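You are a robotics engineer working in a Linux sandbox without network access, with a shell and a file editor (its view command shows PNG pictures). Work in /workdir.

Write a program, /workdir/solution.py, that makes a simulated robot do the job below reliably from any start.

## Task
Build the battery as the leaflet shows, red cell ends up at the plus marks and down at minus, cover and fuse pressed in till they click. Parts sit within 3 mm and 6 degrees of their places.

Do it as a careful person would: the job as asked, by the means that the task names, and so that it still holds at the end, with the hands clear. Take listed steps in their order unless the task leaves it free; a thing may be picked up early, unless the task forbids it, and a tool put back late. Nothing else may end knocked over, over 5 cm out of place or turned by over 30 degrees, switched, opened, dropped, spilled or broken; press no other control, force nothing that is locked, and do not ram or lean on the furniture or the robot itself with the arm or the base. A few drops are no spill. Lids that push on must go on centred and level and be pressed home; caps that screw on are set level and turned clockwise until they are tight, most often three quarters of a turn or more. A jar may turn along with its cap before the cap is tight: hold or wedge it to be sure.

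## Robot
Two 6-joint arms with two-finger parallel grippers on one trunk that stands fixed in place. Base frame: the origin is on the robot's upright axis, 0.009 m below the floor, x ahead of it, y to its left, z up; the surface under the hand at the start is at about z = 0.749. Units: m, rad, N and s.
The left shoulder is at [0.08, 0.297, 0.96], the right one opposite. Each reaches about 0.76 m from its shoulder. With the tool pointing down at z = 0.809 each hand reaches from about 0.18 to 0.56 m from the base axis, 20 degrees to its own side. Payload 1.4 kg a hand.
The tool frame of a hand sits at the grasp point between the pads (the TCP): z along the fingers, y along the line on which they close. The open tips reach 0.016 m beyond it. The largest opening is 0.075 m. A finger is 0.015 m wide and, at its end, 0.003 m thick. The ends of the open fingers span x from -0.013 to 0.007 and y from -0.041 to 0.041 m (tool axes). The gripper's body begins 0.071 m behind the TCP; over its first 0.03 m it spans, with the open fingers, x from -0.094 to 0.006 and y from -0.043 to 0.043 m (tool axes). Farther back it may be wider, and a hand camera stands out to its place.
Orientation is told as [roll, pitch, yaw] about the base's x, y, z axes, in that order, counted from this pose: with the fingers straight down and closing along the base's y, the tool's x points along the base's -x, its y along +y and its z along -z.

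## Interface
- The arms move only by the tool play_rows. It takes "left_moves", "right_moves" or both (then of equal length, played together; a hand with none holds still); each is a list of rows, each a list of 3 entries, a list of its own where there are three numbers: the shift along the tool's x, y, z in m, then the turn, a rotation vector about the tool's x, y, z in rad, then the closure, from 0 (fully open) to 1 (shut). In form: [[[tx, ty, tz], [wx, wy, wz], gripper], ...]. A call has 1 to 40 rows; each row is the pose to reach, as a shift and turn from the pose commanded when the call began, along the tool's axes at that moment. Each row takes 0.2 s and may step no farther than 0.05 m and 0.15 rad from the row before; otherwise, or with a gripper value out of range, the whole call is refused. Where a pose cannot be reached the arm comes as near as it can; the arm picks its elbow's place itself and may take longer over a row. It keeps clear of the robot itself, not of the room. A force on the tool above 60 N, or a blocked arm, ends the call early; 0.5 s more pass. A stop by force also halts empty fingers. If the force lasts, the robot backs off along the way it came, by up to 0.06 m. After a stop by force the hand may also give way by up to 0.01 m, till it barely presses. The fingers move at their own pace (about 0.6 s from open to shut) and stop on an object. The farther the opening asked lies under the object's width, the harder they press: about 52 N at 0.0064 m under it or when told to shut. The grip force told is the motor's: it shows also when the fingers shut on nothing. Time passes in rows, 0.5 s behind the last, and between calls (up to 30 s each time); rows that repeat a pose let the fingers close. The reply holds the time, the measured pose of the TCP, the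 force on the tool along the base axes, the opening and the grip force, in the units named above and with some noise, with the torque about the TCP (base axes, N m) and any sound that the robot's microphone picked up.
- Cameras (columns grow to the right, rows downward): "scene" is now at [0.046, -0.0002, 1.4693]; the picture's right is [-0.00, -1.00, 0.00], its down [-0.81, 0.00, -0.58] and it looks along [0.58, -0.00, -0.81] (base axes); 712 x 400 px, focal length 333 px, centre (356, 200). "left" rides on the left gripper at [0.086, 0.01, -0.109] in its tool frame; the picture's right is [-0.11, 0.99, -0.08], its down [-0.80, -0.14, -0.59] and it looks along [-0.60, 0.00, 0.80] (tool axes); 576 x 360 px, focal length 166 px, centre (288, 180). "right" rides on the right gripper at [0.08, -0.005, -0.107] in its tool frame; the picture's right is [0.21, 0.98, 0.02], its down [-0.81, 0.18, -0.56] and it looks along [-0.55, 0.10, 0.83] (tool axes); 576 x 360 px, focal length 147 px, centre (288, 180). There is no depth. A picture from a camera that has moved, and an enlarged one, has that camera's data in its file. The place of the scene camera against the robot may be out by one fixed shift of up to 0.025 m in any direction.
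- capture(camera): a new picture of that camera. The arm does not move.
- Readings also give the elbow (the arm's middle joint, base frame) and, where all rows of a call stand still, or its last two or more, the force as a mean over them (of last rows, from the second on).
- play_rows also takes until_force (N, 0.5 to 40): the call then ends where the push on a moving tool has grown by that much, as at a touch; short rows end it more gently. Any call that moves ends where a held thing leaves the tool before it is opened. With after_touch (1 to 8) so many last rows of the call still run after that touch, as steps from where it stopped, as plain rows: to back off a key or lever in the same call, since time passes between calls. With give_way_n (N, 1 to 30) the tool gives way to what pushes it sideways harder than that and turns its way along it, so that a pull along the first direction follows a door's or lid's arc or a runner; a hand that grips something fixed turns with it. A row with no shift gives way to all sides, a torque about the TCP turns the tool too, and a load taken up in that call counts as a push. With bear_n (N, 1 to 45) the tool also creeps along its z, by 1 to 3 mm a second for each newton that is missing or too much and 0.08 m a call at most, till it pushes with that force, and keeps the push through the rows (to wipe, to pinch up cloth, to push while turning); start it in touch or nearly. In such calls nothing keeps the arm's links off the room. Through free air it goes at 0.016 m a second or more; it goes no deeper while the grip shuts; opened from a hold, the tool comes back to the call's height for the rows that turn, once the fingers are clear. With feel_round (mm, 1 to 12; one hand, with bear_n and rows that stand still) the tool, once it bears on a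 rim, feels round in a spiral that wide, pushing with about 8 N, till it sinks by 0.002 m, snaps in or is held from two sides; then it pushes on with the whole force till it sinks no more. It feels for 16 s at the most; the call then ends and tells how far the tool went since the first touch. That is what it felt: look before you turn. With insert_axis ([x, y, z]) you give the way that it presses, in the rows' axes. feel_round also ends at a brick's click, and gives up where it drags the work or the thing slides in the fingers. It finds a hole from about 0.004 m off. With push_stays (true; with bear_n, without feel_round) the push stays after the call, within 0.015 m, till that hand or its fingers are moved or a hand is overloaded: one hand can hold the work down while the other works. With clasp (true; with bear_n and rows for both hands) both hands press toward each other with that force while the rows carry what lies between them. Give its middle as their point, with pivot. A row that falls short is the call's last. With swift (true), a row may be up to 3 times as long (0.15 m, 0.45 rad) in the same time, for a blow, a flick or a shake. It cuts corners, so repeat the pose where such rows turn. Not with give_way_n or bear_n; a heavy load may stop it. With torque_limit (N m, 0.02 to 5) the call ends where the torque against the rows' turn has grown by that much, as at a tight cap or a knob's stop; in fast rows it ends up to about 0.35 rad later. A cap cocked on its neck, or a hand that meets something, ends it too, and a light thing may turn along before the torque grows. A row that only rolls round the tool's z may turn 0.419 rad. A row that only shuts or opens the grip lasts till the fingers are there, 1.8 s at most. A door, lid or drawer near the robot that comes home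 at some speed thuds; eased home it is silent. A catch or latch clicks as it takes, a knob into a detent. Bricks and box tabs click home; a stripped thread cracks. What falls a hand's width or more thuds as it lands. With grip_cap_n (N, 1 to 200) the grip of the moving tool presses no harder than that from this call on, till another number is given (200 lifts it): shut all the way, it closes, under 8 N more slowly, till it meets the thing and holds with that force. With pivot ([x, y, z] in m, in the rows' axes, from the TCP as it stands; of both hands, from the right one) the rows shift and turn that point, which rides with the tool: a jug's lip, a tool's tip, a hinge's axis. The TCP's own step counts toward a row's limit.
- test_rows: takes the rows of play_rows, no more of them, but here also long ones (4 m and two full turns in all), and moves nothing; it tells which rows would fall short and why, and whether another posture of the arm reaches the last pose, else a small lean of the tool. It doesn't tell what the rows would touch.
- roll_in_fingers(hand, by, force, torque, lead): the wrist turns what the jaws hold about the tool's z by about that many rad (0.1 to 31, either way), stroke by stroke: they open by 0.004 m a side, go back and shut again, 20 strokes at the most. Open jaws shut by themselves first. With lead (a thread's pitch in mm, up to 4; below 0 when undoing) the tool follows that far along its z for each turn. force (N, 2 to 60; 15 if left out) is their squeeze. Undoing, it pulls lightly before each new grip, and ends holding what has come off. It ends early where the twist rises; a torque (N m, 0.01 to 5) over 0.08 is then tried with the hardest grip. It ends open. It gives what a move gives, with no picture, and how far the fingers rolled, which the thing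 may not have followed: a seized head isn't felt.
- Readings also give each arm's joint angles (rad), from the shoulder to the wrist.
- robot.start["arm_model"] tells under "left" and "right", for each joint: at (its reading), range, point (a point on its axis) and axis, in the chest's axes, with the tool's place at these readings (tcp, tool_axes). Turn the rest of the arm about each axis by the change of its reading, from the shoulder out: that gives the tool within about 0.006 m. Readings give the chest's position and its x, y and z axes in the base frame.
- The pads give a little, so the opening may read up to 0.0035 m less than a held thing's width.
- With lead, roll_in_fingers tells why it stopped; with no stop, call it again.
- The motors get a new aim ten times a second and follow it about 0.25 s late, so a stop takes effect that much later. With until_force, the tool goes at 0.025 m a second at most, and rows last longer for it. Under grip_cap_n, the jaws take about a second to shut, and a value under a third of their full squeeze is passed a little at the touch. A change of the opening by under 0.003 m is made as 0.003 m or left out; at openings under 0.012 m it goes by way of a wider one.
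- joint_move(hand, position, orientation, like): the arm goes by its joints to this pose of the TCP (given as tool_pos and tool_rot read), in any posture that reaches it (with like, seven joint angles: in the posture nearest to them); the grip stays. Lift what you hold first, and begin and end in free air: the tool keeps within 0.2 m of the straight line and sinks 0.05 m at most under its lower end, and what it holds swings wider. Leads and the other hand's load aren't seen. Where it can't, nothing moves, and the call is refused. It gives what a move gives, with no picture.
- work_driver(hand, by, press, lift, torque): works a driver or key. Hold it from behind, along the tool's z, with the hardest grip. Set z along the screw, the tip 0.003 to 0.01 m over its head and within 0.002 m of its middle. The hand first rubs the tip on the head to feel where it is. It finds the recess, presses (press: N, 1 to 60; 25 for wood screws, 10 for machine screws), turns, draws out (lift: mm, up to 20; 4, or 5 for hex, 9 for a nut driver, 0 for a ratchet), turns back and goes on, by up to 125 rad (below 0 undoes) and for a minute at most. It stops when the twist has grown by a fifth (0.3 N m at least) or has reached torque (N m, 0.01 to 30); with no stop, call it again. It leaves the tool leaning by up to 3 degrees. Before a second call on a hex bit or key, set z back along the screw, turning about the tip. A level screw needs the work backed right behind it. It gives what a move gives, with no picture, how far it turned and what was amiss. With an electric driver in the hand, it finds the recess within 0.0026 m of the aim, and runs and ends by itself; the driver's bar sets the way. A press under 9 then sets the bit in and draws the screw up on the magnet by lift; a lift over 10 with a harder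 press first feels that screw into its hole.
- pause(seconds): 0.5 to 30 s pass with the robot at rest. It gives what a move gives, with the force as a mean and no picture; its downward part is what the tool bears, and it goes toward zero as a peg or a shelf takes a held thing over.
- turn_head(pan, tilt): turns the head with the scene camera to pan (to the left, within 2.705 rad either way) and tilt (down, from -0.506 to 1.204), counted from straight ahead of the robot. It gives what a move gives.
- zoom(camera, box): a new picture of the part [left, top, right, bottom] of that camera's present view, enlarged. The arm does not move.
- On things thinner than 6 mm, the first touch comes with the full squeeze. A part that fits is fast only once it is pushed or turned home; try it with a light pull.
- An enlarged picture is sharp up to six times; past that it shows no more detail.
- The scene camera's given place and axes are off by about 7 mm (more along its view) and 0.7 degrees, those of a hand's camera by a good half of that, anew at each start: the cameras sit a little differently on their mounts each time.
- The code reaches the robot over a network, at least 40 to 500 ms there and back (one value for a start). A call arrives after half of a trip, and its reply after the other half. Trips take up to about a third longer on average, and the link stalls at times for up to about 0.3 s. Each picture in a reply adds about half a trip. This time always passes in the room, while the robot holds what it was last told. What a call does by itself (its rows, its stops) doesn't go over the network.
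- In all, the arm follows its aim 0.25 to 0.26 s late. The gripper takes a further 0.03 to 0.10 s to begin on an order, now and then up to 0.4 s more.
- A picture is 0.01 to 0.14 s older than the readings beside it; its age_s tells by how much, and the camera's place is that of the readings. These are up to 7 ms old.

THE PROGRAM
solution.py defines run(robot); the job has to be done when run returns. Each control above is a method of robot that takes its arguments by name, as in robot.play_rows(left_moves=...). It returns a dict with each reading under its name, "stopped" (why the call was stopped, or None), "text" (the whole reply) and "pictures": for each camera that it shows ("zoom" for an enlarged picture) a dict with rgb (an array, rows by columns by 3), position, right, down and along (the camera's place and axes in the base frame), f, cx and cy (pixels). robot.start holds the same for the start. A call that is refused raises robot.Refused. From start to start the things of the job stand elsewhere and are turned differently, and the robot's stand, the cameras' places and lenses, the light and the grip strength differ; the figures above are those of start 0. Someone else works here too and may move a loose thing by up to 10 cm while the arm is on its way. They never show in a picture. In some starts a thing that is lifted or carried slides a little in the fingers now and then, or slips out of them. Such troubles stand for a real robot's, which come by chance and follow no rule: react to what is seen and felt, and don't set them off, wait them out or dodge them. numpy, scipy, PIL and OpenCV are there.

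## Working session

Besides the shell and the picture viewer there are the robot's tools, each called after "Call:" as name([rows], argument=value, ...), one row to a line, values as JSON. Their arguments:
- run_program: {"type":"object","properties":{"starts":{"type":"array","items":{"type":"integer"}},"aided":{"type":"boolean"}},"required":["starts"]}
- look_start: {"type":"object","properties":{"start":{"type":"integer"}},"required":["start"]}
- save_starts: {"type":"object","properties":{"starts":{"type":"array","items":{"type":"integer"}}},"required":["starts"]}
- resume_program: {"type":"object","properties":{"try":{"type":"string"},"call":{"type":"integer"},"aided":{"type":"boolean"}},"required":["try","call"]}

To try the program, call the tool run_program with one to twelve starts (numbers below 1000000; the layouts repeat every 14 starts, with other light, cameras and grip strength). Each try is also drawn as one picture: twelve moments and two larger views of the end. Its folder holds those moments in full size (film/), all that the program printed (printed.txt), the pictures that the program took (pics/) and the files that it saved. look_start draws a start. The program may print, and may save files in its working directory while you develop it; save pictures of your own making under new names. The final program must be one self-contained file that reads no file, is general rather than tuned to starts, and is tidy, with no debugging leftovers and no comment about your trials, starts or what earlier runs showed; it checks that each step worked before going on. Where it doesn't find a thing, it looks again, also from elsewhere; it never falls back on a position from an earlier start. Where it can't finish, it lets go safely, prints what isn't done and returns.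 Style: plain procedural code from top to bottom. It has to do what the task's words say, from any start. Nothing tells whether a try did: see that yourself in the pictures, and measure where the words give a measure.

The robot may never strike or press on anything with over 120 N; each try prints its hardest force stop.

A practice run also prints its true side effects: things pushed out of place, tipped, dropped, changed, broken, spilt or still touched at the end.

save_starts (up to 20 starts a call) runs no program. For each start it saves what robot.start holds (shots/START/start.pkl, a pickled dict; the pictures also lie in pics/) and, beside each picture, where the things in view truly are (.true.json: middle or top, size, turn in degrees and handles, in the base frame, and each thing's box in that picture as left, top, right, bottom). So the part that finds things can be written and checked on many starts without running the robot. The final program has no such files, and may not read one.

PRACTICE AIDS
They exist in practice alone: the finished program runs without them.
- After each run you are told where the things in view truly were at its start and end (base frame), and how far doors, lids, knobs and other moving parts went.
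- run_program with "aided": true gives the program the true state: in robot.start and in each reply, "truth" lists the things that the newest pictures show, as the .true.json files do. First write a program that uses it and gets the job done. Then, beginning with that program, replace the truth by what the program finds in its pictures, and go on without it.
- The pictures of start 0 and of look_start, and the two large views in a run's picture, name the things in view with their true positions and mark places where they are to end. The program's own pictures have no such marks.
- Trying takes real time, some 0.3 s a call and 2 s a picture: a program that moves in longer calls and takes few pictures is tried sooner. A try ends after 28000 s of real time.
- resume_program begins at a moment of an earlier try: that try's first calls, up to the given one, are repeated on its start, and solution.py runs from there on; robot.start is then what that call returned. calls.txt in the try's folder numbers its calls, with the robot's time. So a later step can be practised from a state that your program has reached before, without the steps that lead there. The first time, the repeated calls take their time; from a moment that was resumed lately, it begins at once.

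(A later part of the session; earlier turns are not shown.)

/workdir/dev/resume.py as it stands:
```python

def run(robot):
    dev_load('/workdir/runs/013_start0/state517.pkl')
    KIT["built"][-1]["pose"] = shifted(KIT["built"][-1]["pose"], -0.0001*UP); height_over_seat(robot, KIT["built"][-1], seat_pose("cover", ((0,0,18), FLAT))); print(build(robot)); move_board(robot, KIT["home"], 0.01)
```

```bash
cd /workdir && grep -v "glide\|slide\|trim" runs/019_start0/log.txt | cut -c1-150 | sed 's/grip change.*//'
```

```text
[3] fit cover s223/238 s134/134 l220/268 l221/221 r235/268 r224/227 moved [-1.1  0.5  0.2] [0.1 1.1 0.2] [-3.  3.  7. -8. -9. -7.]
[3] SEATED cover [-1.   0.5  0.2] 1.1
[9] guesses [0.63 0.19]
[9] fit fuse s61/75 s30/30 r49/74 r6/9 moved [-0.6 -0.3  0.4] [-0.4  0.   0.2] [-0. -5. -5.  9.  6. -2.]
[12] at grasp [ 0.6 -0.  -3.3]
[13] gripped 0.0187 0.0195 [ 0.6 -0.7 -3.1]
[19] slid [ 4.  0. -5.] -3.4
[19] fit fuse s0/0 s36/48 l9/20 l52/198 r48/61 r145/169 moved [ 0.1  0.  -0. ] [ 0.1 -0.4  0.7] 
[23] slid [-0. -0. -0.] 3.4
[23] fit fuse s0/0 s35/47 l18/21 l46/196 r47/67 r143/170 moved [-0.3 -0.   0.1] [-0.2  1.9  0.1] 
[28] slid [-0. -0.  0.] 0.0
[28] fit fuse s0/0 s34/45 l16/22 l51/201 r47/65 r133/164 moved [-0.1  0.1 -0. ] [0.1 1.4 0.1] 
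[29] entering [0.1 0.3 0.5]
[30] lowered 0 [-2.4  0.3  0.3] 0.003
[30] RESULT True
[38] slid [-0. -0.  0.] 0.0
[38] fit fuse s0/0 s36/48 l15/21 l58/201 r46/64 r135/162 moved [ 0.2 -0.1  0. ] [ 0.3 -0.  -0.3] 
[42] slid [-0. -0.  0.] 0.0
[42] fit fuse s0/0 s42/59 l15/18 l48/196 r47/63 r136/165 moved [ 0.2 -0.   0.1] [-0.1 -0.7  0.2] 
[47] slid [ 0. -0.  0.] 0.0
[47] fit fuse s0/0 s33/49 l11/18 l51/197 r46/65 r136/167 moved [-0.1  0.  -0. ] [-0.1  0.4  0.1] 
[52] slid [ 0. -0.  0.] 0.0
[52] fit fuse s0/0 s33/49 l15/18 l51/198 r44/64 r130/166 moved [ 0. -0.  0.] [-0.1 -0.8  0.1] 
[55] entering [0.4 0.1 1. ]
[56] lowered 0 [-3.2 -1.6 -5.8] 0.003
[57] lowered 3 [-2.1 -1.5 -1.5] 0.003
[57] RESULT True
[65] slid [ 0. -0.  0.] 0.0
[65] fit fuse s0/0 s35/47 l17/22 l54/201 r53/65 r134/163 moved [-0.1 -0.  -0.1] [ 0.4  0.3 -0.5] 
[69] slid [ 0. -0.  0.] 0.0
[69] fit fuse s0/0 s35/50 l14/19 l46/199 r41/56 r109/167 moved [0.1 0.  0.3] [-0.1  1.1  0.5] 
[74] slid [ 0. -0.  0.] 0.0
[74] fit fuse s0/0 s35/49 l13/18 l56/199 r44/63 r106/166 moved [ 0.1  0.  -0.1] [ 0.1 -0.7  0.1] 
[78] slid [ 0.  -0.  -0.5] 0.0
[78] fit fuse s0/0 s35/50 l15/19 l48/198 r50/63 r114/168 moved [ 0.4 -0.  -0.2] [-0.2 -0.2 -0. ] 
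[83] entering [0.4 0.  0.8]
[84] lowered 0 [-1.9 -2.1  0. ] 0.003
[84] RESULT True
[92] slid [0. 0. 0.] 0.0
[92] fit fuse s0/0 s34/47 l14/21 l49/201 r50/65 r136/163 moved [-0.2 -0.1 -0.1] [ 0.2 -0.5 -0.4] 
[96] slid [0. 0. 0.] 0.0
[96] fit fuse s0/0 s34/50 l15/19 l48/198 r35/57 r112/167 moved [-0.2 -0.   0.2] [-0.3  2.4  0.8] 
[102] slid [ 0.   0.  -0.5] 0.0
[102] fit fuse s0/0 s35/49 l15/18 l49/197 r41/59 r119/166 moved [ 0.2  0.1 -0.3] [-0.1 -0.3  0.1] 
[106] slid [ 0. -0.  0.] 0.0
[106] fit fuse s0/0 s35/49 l13/18 l52/197 r51/63 r110/165 moved [ 0.3  0.  -0. ] [ 0.  -1.7 -0.1] 
[107] entering [0.2 0.8 1.1]
[108] lowered 0 [-1.4 -1.7 -0.1] 0.003
[108] RESULT True
[116] slid [-2.5  0.   4. ] 0.0
[116] fit fuse s0/0 s35/48 l33/44 l154/199 r35/65 r133/163 moved [-0.2  0.1 -0.2] [-0.2 -2.8 -1.1] 
[120] slid [ 0. -0.  0.] 0.0
[120] fit fuse s0/0 s35/50 l28/44 l139/192 r42/64 r125/171 moved [ 0.1 -0.1 -0. ] [-0.  -1.  -0.7] 
[125] slid [ 0. -0.  0.] 0.0
[125] fit fuse s0/0 s35/49 l30/44 l142/198 r43/67 r133/166 moved [ 0.1 -0.1  0.1] [-0.8 -0.2 -0.4] 
[126] entering [-0.  -0.8  0.1]
[127] lowered 0 [-4.4 -1.7 -6.6] 0.003
[128] lowered 3 [-3.5 -1.4 -6.4] 0.003
[129] lowered 6 [-1.3 -1.6 -4.7] 0.003
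[129] The fuse did not go in.
[133] slid [ 0. -0.  0.] 0.0
[133] fit fuse s0/0 s39/50 l27/43 l141/198 r51/67 r131/167 moved [-0.   0.1  0.1] [ 0.4 -0.1  0.7] 
[137] slid [ 0. -0.  0.] 0.0
[137] fit fuse s0/0 s38/49 l27/43 l139/197 r43/64 r141/169 moved [-0. -0. -0.] [ 0.2  0.3 -0.1] 
[141] slid [ 0. -0.  0.] 0.0
[141] fit fuse s0/0 s39/49 l27/43 l139/198 r46/64 r136/167 moved [ 0. -0. -0.] [ 0.2 -0.2  0.5] 
[145] slid [ 0. -0.  0.] 0.0
[145] fit fuse s0/0 s40/49 l26/43 l143/198 r51/66 r139/167 moved [ 0.  0. -0.] [-0.1 -0.   0. ] 
[151] entering [-0.3 -0.6 -0.3]
[152] lowered 0 [-5.4 -1.5 -7.5] 0.003
[153] lowered 3 [-4.9 -1.  -7.2] 0.003
[154] lowered 6 [-2.4 -1.2 -5.3] 0.003
[154] The fuse did not go in.
[158] slid [ 0. -0.  0.] 0.0
[158] fit fuse s0/0 s35/48 l23/43 l144/198 r54/66 r139/167 moved [ 0.3 -0.   0.2] [-0.  -1.3 -0. ] 
[162] slid [ 0.  -0.   0.5] 0.0
[162] fit fuse s0/0 s40/50 l31/44 l142/197 r42/67 r144/168 moved [-0.8 -0.1  0.1] [-0.5  1.7 -0.5] 
[167] slid [ 0. -0.  0.] 0.0
[167] fit fuse s0/0 s37/49 l25/44 l138/198 r48/67 r144/168 moved [0. 0. 0.] [ 0.2 -0.1  0.3] 
[171] slid [ 0. -0.  0.] 0.0
[171] fit fuse s0/0 s37/49 l30/42 l136/198 r49/62 r141/165 moved [-0.1  0.   0. ] [0.4 0.3 0.5] 
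[172] entering [-0.  -0.1  0.2]
[173] lowered 0 [-3.4 -1.7 -7. ] 0.003
[174] lowered 3 [-3.5 -0.8 -6.7] 0.003
[175] lowered 6 [-1.6 -0.4 -4.5] 0.003
[175] The fuse did not go in.
[176] RESULT False
[184] slid [ 0. -0.  0.] 0.0
[184] fit fuse s0/0 s40/50 l31/44 l165/201 r45/69 r126/163 moved [-0.  -0.1  0. ] [-0.2  0.7 -0.4] 
[188] slid [ 0. -0.  0.] 0.0
[188] fit fuse s0/0 s36/50 l31/43 l158/193 r41/67 r126/167 moved [ 0.1  0.1 -0.1] [ 0.2 -0.2 -0.6] 
[193] slid [ 0. -0.  0.] 0.0
[193] fit fuse s0/0 s38/51 l30/43 l161/194 r49/67 r122/169 moved [-0.   0.   0.1] [-0.1 -0.2  0. ] 
[194] entering [-0.7  0.3 -0.4]
[195] lowered 0 [-3.7 -0.4 -5.9] 0.003
[196] lowered 3 [-3.2 -0.4 -6.2] 0.003
[197] lowered 6 [-1.6 -0.2 -4.8] 0.003
[197] The fuse did not go in.
[201] slid [ 0. -0.  0.] 0.0
[201] fit fuse s0/0 s36/49 l28/44 l163/198 r49/66 r136/167 moved [ 0.1 -0.   0. ] [-0.  -0.6  0.5] 
[205] slid [ 0. -0.  0.] 0.0
[205] fit fuse s0/0 s37/50 l32/43 l162/196 r52/71 r146/168 moved [-0.3  0.  -0. ] [0.1 1.  0.1] 
[211] slid [ 0. -0.  0.] 0.0
[211] fit fuse s0/0 s36/49 l28/43 l163/198 r50/65 r132/166 moved [ 0.2 -0.   0. ] [-0.  -0.2  0.6] 
[215] slid [ 0. -0.  0.] 0.0
[215] fit fuse s0/0 s38/49 l27/43 l163/198 r51/68 r137/168 moved [-0. -0. -0.] [-0.1 -0.  -0.2] 
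[216] entering [-0.1 -0.2 -0.2]
[217] lowered 0 [-3.  -1.8 -6.7] 0.003
[218] lowered 3 [-2.8 -1.  -6.5] 0.003
[219] lowered 6 [-0.4 -0.9 -4.5] 0.003
[219] The fuse did not go in.
[223] slid [ 0. -0.  0.] 0.0
[223] fit fuse s0/0 s33/47 l23/43 l161/199 r54/67 r137/166 moved [0.5 0.1 0.1] [ 0.1 -1.7 -0. ] 
[227] slid [-0.5 -0.   0. ] 3.4
[227] fit fuse s0/0 s37/49 l30/43 l158/195 r51/65 r134/169 moved [ 0.  -0.  -0.1] [ 0.2 -1.3 -0.3] 
[231] slid [ 0. -0.  0.] 0.0
[231] fit fuse s0/0 s40/48 l30/44 l159/198 r46/66 r142/167 moved [ 0.1  0.  -0.1] [ 0. -0. -0.] 
[235] slid [ 0. -0.  0.] 0.0
[235] fit fuse s0/0 s38/48 l28/44 l160/198 r51/67 r143/166 moved [ 0.  -0.1  0.1] [-0.3  0.   0.5] 
[236] entering [-0.4  0.  -0.4]
[237] lowered 0 [-3.4 -2.  -6.6] 0.003
[238] lowered 3 [-3.3 -1.6 -6.5] 0.003
[239] lowered 6 [-1.5 -1.1 -4.8] 0.003
[239] The fuse did not go in.
[240] RESULT False
```

```bash
cd /workdir && wc -l src/*.py && ls dev runs && cat build.sh res.sh
```

```text
  170 src/1_geometry.py
  192 src/2_motion.py
  185 src/3_vision.py
  195 src/4_calib.py
  156 src/5_shapes.py
  247 src/6_find.py
  189 src/7_plan.py
  307 src/8_handle.py
  175 src/9_job.py
 1816 total
dev:
cal1.pkl
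cal1.py
cal2.py
e1.py
e1run.py
e2run.py
e3run.py
e4run.py
e5run.py
e6run.py
e7run.py
e8run.py
ed.py
fr.py
fr2.py
fr3.py
geo.py
kin.py
kp.py
logger.py
mk_scenes.py
ortho1.py
replay.py
resume.py
scenes.pkl
sights.pkl
sol.py
survey.py
survey2.py
survey3.py
t_cal.py
t_cal2.py
t_cal3.py
t_cal4.py
t_cal5.py
t_cal6.py
t_find.py
t_geo1.py
t_geo2.py
t_geo3.py
t_geo4.py
t_plan.py
util.py
vis0.py
x.py

runs:
002_start0
002_start6
005_start6
006_start6
007_start6
008_start16
008_start6
009_start13
009_start4
010_start0
010_start1
010_start10
010_start11
010_start12
010_start13
010_start2
010_start3
010_start5
010_start7
010_start8
010_start9
011_start10
011_start9
012_start0
012_start5
013_start0
014_start0
015_start0
016_start0
017_start0
018_start0
019_start0
#!/bin/bash
# build.sh [extra files]: dev build with logger;  build.sh final: clean build
cd /workdir
cat src/*.py > dev/sol.py
if [ "$1" = final ]; then grep -v '# DEV$' dev/sol.py > solution.py; else cat dev/sol.py "$@" dev/logger.py > solution.py; fi
python3 -m py_compile solution.py
#!/bin/bash
# res.sh RUN CALL 'python statements'
cat > /workdir/dev/resume.py <<F

def run(robot):
    dev_load('/workdir/runs/$1/state$(printf %03d $2).pkl')
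    $3
F
/workdir/build.sh /workdir/dev/resume.py
```

```bash
cd /workdir && cat src/1_geometry.py src/2_motion.py
```

```text
"""Builds the e-bike battery of the leaflet: ten cells, spacer, contact board, cover and fuse.

The kit board is drawn into easy reach by its handles and pushed back at the end. Its printed label
serves to calibrate the cameras and the arms. Every part is measured before it is taken, again in the
fingers, and once more in its place.

Shapes of the kit are given in its own millimetres and scaled by what is measured; all else is in
metres and radians in the base frame. A pose is a pair (position, rotation matrix).
"""
import functools
import itertools

import cv2
import numpy as np
from scipy.optimize import least_squares
from scipy.spatial import ConvexHull
from scipy.spatial.transform import Rotation

# ---------------------------------------------------------------- the robot

SIDE = {"left": 1.0, "right": -1.0}
OTHER = {"left": "right", "right": "left"}
UP = np.array([0.0, 0.0, 1.0])
DOWN = np.diag([-1.0, 1.0, -1.0])
UPPER_ARM, FOREARM, WRIST, CRANK = 0.264, 0.2523, 0.074, 0.2402
WRIST_IN_TOOL = np.array([-0.044, 0.0, -0.1663])
JOINT_LOW = np.array([-2.5, -1.5, 0.6, -1.48, -1.45, -1.98])
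JOINT_HIGH = np.array([2.5, 2.0, 2.9, 1.48, 1.45, 1.98])
JOINT_STIFFNESS = np.array([80.0, 80.0, 80.0, 10.0, 10.0, 10.0])
USUAL_TERMS = np.array([[0, -0.006, 0.002, 0, 0, 0], [0, 0.0003, 0.0015, 0.011, 0.02, 0]])
FULL_OPENING = 0.075
WORK_HEIGHT = 0.757    # roughly; the hands' cameras measure it
TIP = np.array([0.0, 0.0, 0.017])

ARM = {}    # for each hand: its aim, its readings and its calibration
KIT = {}    # the board's pose and scale, the scene camera, and what is known of the parts


# ---------------------------------------------------------------- geometry

def rx(a):
    c, s = np.cos(a), np.sin(a)
    return np.array([[1, 0, 0], [0, c, -s], [0, s, c]])


def ry(a):
    c, s = np.cos(a), np.sin(a)
    return np.array([[c, 0, s], [0, 1, 0], [-s, 0, c]])


def rz(a):
    c, s = np.cos(a), np.sin(a)
    return np.array([[c, -s, 0], [s, c, 0], [0, 0, 1]])


def turn(vector):
    return cv2.Rodrigues(np.array(vector, float))[0]


def turn_vector(R):
    return Rotation.from_matrix(R).as_rotvec()


def norm(v):
    return float(np.linalg.norm(v))


def unit(v):
    return np.asarray(v, float) / max(norm(v), 1e-12)


def wrap(a, period=2 * np.pi):
    return (a + period / 2) % period - period / 2


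def heading(v):
    return np.arctan2(v[1], v[0])


def compose(a, b):
    return a[0] + a[1] @ b[0], a[1] @ b[1]


def invert(a):
    return -a[1].T @ a[0], a[1].T


def shifted(pose, by):
    return pose[0] + by, pose[1]


def between(a, b, t):
    return a[0] + t * (b[0] - a[0]), a[1] @ turn(t * turn_vector(a[1].T @ b[1]))


def tool_axes(bearing, lean=0.0, roll=0.0):
    """Fingers down, leaning so that they point toward the bearing, and rolled about their own line."""
    return rz(bearing) @ ry(-lean) @ rz(roll) @ DOWN


def shoulder(hand):
    return np.array([0.06, 0.3 * SIDE[hand], 0.96])


def forward(hand, q):
    a, b, c = q[1], q[1] + q[2] - CRANK, q[1] + q[2] + q[3]
    out = 0.02 + UPPER_ARM * np.sin(a) + FOREARM * np.sin(b) + WRIST * np.sin(c)
    up = UPPER_ARM * np.cos(a) + FOREARM * np.cos(b) + WRIST * np.cos(c)
    R = rz(q[0]) @ ry(c) @ rx(q[4]) @ rz(q[5])
    return shoulder(hand) + rz(q[0]) @ [out, 0, up] - R @ WRIST_IN_TOOL, R


def inverse(hand, pose):
    """Joint angles for a pose; beyond the reach they come out with a straight elbow."""
    w = pose[0] + pose[1] @ WRIST_IN_TOOL - shoulder(hand)
    bearing = heading(w)
    M = rz(-bearing) @ pose[1]
    c = np.arctan2(M[0, 2], M[2, 2]) % (2 * np.pi)
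    M = ry(-c) @ M
    out, up = np.hypot(w[0], w[1]) - 0.02 - WRIST * np.sin(c), w[2] - WRIST * np.cos(c)
    bend = np.arccos(np.clip((out ** 2 + up ** 2 - UPPER_ARM ** 2 - FOREARM ** 2) / (2 * UPPER_ARM * FOREARM), -1, 1))
    a = np.arctan2(out, up) - np.arctan2(FOREARM * np.sin(bend), UPPER_ARM + FOREARM * np.cos(bend))
    return np.array([bearing, a, bend + CRANK, c - a - bend - CRANK,
                     np.arctan2(-M[1, 2], M[2, 2]), np.arctan2(-M[0, 1], M[0, 0])])


def joint_margin(q):
    return min((q - JOINT_LOW).min(), (JOINT_HIGH - q).min())


def jacobian(hand, q, point=(0, 0, 0)):
    """Shift of a point given in the tool frame, and turn of the tool, for each joint (6 x 6)."""
    p, R = forward(hand, q)
    columns = []
    for d in np.eye(6) * 1e-5:
        p1, R1 = forward(hand, q + d)
        W = R1 @ R.T
        columns.append(np.r_[p1 - p + (R1 - R) @ point, W[2, 1], W[0, 2], W[1, 0]] / 1e-5)
    return np.array(columns).T


def weight_torques(q):
    c = q[1] + q[2] + q[3]
    hand = 0.5 * (ry(c) @ rx(q[4]))[:, 2]
    pitch = 0.96 * np.sin(c) + hand[0]
    elbow = pitch + 4.9 * np.sin(q[1] + q[2] - CRANK)
    return np.array([0, elbow + 8.2 * np.sin(q[1]), elbow, pitch, -hand[1] * np.cos(c), 0])


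def joint_error(terms, q):
    """How far the links lie from the motors' readings: zero offsets, and give under weight."""
    return terms[0] + terms[1] * weight_torques(q)


def true_pose(hand, q=None):
    arm = ARM[hand]
    q = arm["q"] if q is None else q
    return forward(hand, q + joint_error(arm["terms"], q) + arm["local"])


def motor_angles(hand, pose):
    arm = ARM[hand]
    q = inverse(hand, pose) - arm["local"]
    return q - joint_error(arm["terms"], q - arm["terms"][0])


def reachable(hand, pose):
    return joint_margin(motor_angles(hand, pose)) > 0


# ---------------------------------------------------------------- moving

def take_readings(reply):
    KIT["clicks"] += any(sound in str(reply.get("heard")) for sound in ("click", "snap"))
    for hand, arm in ARM.items():
        R = Rotation.from_euler("xyz", reply[hand + "_tool_rot"]).as_matrix() @ DOWN
        arm["q"] = inverse(hand, (np.array(reply[hand + "_tool_pos"]), R))
        arm["width"] = reply[hand + "_width"]
        arm["force"] = np.array(reply[hand + "_wrist_force"])


def set_up(robot):
    KIT.clear()
    KIT.update(scale=0.001, f=robot.start["pictures"]["scene"]["f"], board=(WORK_HEIGHT * UP, np.eye(3)),
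               loose=[], built=[], failed=[], clicks=0)
    for hand in SIDE:
        model, picture = robot.start["arm_model"][hand], robot.start["pictures"][hand]
        pose = np.add(model["tcp"], robot.start["chest position"]), Rotation.from_matrix(model["tool_axes"]).as_matrix().T
        ARM[hand] = {"aim": inverse(hand, pose), "opening": FULL_OPENING, "f": picture["f"],
                     "mount": compose(invert(pose), camera_pose(picture)), "mount_error": np.zeros(6),
                     "terms": USUAL_TERMS, "local": np.zeros(6), "moves": np.zeros(6), "tips": [], "sightings": [],
                     "lag": np.array([0.006, 0.003, 0.0175, 0.02, 0.018, 0.0145]),
                     "sag": np.array([0, 0.004, 0.003, 0, 0, 0])}
    take_readings(robot.start)


def joint_lag(hand, q):
    """How far friction keeps each joint behind its aim."""
    return ARM[hand]["lag"] + [0, 0.0027 * abs(weight_torques(q)[1]), 0, 0, 0, 0]


def renew_aim(robot, hand):
    """Gives the arm an absolute aim, from which the relative rows can be counted."""
    arm = ARM[hand]
    for rise in (0.0, 0.01, 0.03):
        p, R = shifted(forward(hand, np.clip(arm["q"] - arm["sag"], JOINT_LOW - 0.04, JOINT_HIGH + 0.04)), rise * UP)
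        try:
            reply = robot.joint_move(hand=hand, position=p.tolist(),
                                     orientation=Rotation.from_matrix(R @ DOWN).as_euler("xyz").tolist())
        except robot.Refused:
            continue
        arm["aim"] = inverse(hand, (p, R))
        return take_readings(reply)
    arm["aim"] = arm["q"] - arm["sag"]


def play(robot, aims):
    """Plays a list of joint aims for one or both hands. Tells if they ran to their end."""
    poses = {hand: [forward(hand, ARM[hand]["aim"])] for hand in aims}
    for row in zip(*aims.values()):
        ends = {hand: (poses[hand][-1], forward(hand, np.clip(q, JOINT_LOW - [0, 0, 0.15, 0.045, 0.07, 0.07], JOINT_HIGH + 0.045)))
                for hand, q in zip(aims, row)}
        n = 1 + int(max(max(norm(b[0] - a[0]) / 0.049, norm(turn_vector(a[1].T @ b[1])) / 0.148) for a, b in ends.values()))
        for hand, (a, b) in ends.items():
            poses[hand] += [between(a, b, (i + 1) / n) for i in range(n)]
    for first in range(0, len(next(iter(poses.values()))) - 1, 40):
        moves = {}
        for hand, path in poses.items():
            closure = float(np.clip(1 - ARM[hand]["opening"] / FULL_OPENING, 0, 1))
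            part = path[first + 1:first + 41]
            steps = [compose(invert(path[first]), pose) for pose in part]
            moves[hand + "_moves"] = [[p.tolist(), turn_vector(R).tolist(), closure] for p, R in steps]
            ARM[hand]["aim"] = inverse(hand, part[-1])
        reply = robot.play_rows(**moves)
        take_readings(reply)
        if reply["stopped"]:
            print("A move was stopped:", reply["stopped"])
            for hand in aims:
                renew_aim(robot, hand)
            return False
    return True


def lead_friction(hand, path):
    """Aims that make the joints follow the path in spite of their friction, and each joint's last way."""
    arm = ARM[hand]
    path = np.array(path)
    ways, aims = np.zeros_like(path), path.copy()
    for j, least in enumerate((0.0015, 0.004, 0.004, 0.003, 0.003, 0.003)):
        way, mark = 0.0, path[0, j]
        for k in range(1, len(path)):
            if way * (path[k, j] - mark) > 0:
                mark = path[k, j]
            else:
                ahead = path[k:, j] - mark
                far = ahead[np.abs(ahead) > least]
                if len(far) and np.sign(far[0]) != way and np.abs(ahead[:2]).max() > least:
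                    way = np.sign(far[0])
                    aims[k, j] = mark + way * max(abs(ahead[0]), min(1.5 * (way * ahead).max(), 3 * least))
            ways[k, j] = way
    ways[0] = ways[1]
    aims = [q + way * joint_lag(hand, q) - arm["sag"] for q, way in zip([*aims, path[-1]], [*ways, ways[-1]])]
    return aims + aims[-1:], ways[-1]


def glide(robot, routes, speed=0.2, free=True):
    """Takes one or both hands smoothly along lists of motor angles. In free air the friction is learnt."""
    routes = {hand: np.array([ARM[hand]["q"], *route]) for hand, route in routes.items()}
    lengths = {}
    for hand, route in routes.items():
        poses = [forward(hand, q) for q in route]
        lengths[hand] = np.cumsum([0] + [max(norm(b[0] - a[0]), 0.33 * norm(turn_vector(a[1].T @ b[1])), 1e-6)
                                         for a, b in zip(poses, poses[1:])])
    n = 1 + int(max(s[-1] for s in lengths.values()) / (0.2 * speed))
    pace = np.ones(n) if n < 2 else np.r_[0.5, np.ones(n - 1), 0.6, 0.25]
    share = np.r_[0, np.cumsum(pace) / pace.sum()]
    aims, ways, paths = {}, {}, {}
    for hand, route in routes.items():
        paths[hand] = np.array([np.interp(share * lengths[hand][-1], lengths[hand], column) for column in route.T]).T
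        aims[hand], ways[hand] = lead_friction(hand, paths[hand])
    if not play(robot, aims):
        return False
    for hand, path in paths.items():
        arm = ARM[hand]
        ran = free & (np.abs(path[-1] - path[max(0, len(path) - 5)]) > 0.02)
        error = np.clip(arm["q"] - path[-1], -0.012, 0.012) * ran * np.maximum(0.07, 1 / (arm["moves"] + 3))
        arm["lag"] -= error * ways[hand]
        arm["sag"] += error * [0.3, 1, 1, 0.7, 0.3, 0.3]
        arm["moves"] += ran
        print("glide", hand, ((arm["q"] - path[-1]) * 1000).round(), ((forward(hand, arm["q"])[0] - forward(hand, path[-1])[0]) * 1000).round(1), ways[hand], arm["force"], arm["width"])  # DEV
    return True


def straight(hand, poses):
    """Motor angles along straight lines from the present pose through the given ones."""
    route = []
    for a, b in zip([true_pose(hand), *poses], poses):
        n = 1 + int(max(norm(b[0] - a[0]) / 0.02, norm(turn_vector(a[1].T @ b[1])) / 0.15))
        route += [np.clip(motor_angles(hand, between(a, b, (i + 1) / n)), JOINT_LOW, JOINT_HIGH) for i in range(n)]
    return route


def move(robot, hand, *poses, speed=0.1, free=True):
    return glide(robot, {hand: straight(hand, poses)}, speed, free)


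def set_opening(robot, hand, opening):
    ARM[hand]["opening"] = opening
    play(robot, {hand: [ARM[hand]["aim"]] * 3})
    return ARM[hand]["width"]


def rest_pose(hand):
    """Beside the board, with the hand's camera looking over it from under the fingers."""
    return np.array([0.31, 0.44 * SIDE[hand], 0.99]), tool_axes(-0.65 * SIDE[hand], 0.62)


def rest_angles(hand):
    return motor_angles(hand, rest_pose(hand))


def shortfall(hand, goal, points):
    """What points of the tool lack of their places at the goal, and how each joint moves them."""
    p, R = true_pose(hand)
    return goal[0] - p + points @ (goal[1] - R).T, np.array([jacobian(hand, ARM[hand]["q"], point)[:3] for point in points])


def trim(robot, hand, goal, points, tolerance):
    """Turns the wrist till a swing of the shoulder alone would bring the points to the goal. Tells if any turn was needed.

    Small moves of all joints at once are not precise; the wrist's alone are.
    """
    for attempt in range(7):
        miss, J = shortfall(hand, goal, points)
        swing = J[:, :2, 1] / J[:, 2, 1].mean()
        miss = (miss[:, :2] - swing * miss[:, 2].mean()).ravel() / np.sqrt(len(points))
        J = (J[:, :2, 3:] - swing[..., None] * J[:, 2, 3:].mean(0)).reshape(-1, 3) / np.sqrt(len(points))
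        step = np.linalg.solve(J.T @ J + np.diag([1e-4, 1e-4, 2e-4]), J.T @ miss)
        step = np.sign(step) * np.maximum(np.abs(step), 0.0031) * (np.abs(step) * np.linalg.norm(J, axis=0) > 0.5 * tolerance)
        print("trim", hand, round(norm(miss) * 1000, 2), (step * 1000).round(1), (ARM[hand]["q"] * 1000).round(1))  # DEV
        if norm(miss) < tolerance * (1 + 0.1 * attempt) or not step.any():
            break
        if not play(robot, {hand: lead_friction(hand, [ARM[hand]["q"], ARM[hand]["q"] + np.r_[0, 0, 0, step]])[0]}):
            break
    return attempt > 0


def strain(hand, force, point=TIP):
    """How far the joints' aims must lie ahead for the point of the tool to push with this force."""
    return jacobian(hand, ARM[hand]["q"], point)[:3].T @ force / JOINT_STIFFNESS


def bear(robot, hand, force, point=TIP, rub=0.0):
    """Pushes down with so many newtons, rubbing round with a sideways force if asked."""
    arm = ARM[hand]
    aim = arm["q"] - arm["sag"] + strain(hand, -force * UP, point)
    aims = list(np.linspace(arm["aim"], aim, 5)[1:])
    if rub:
        aims += [aim + rub * min(1, (20 - k) / 6) * (strain(hand, rz(k)[:, 0], point) + [0, 0, 0, 0, 0, 0.02 * np.sin(0.6 * k)]) for k in range(21)]
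    return play(robot, {hand: aims})
```

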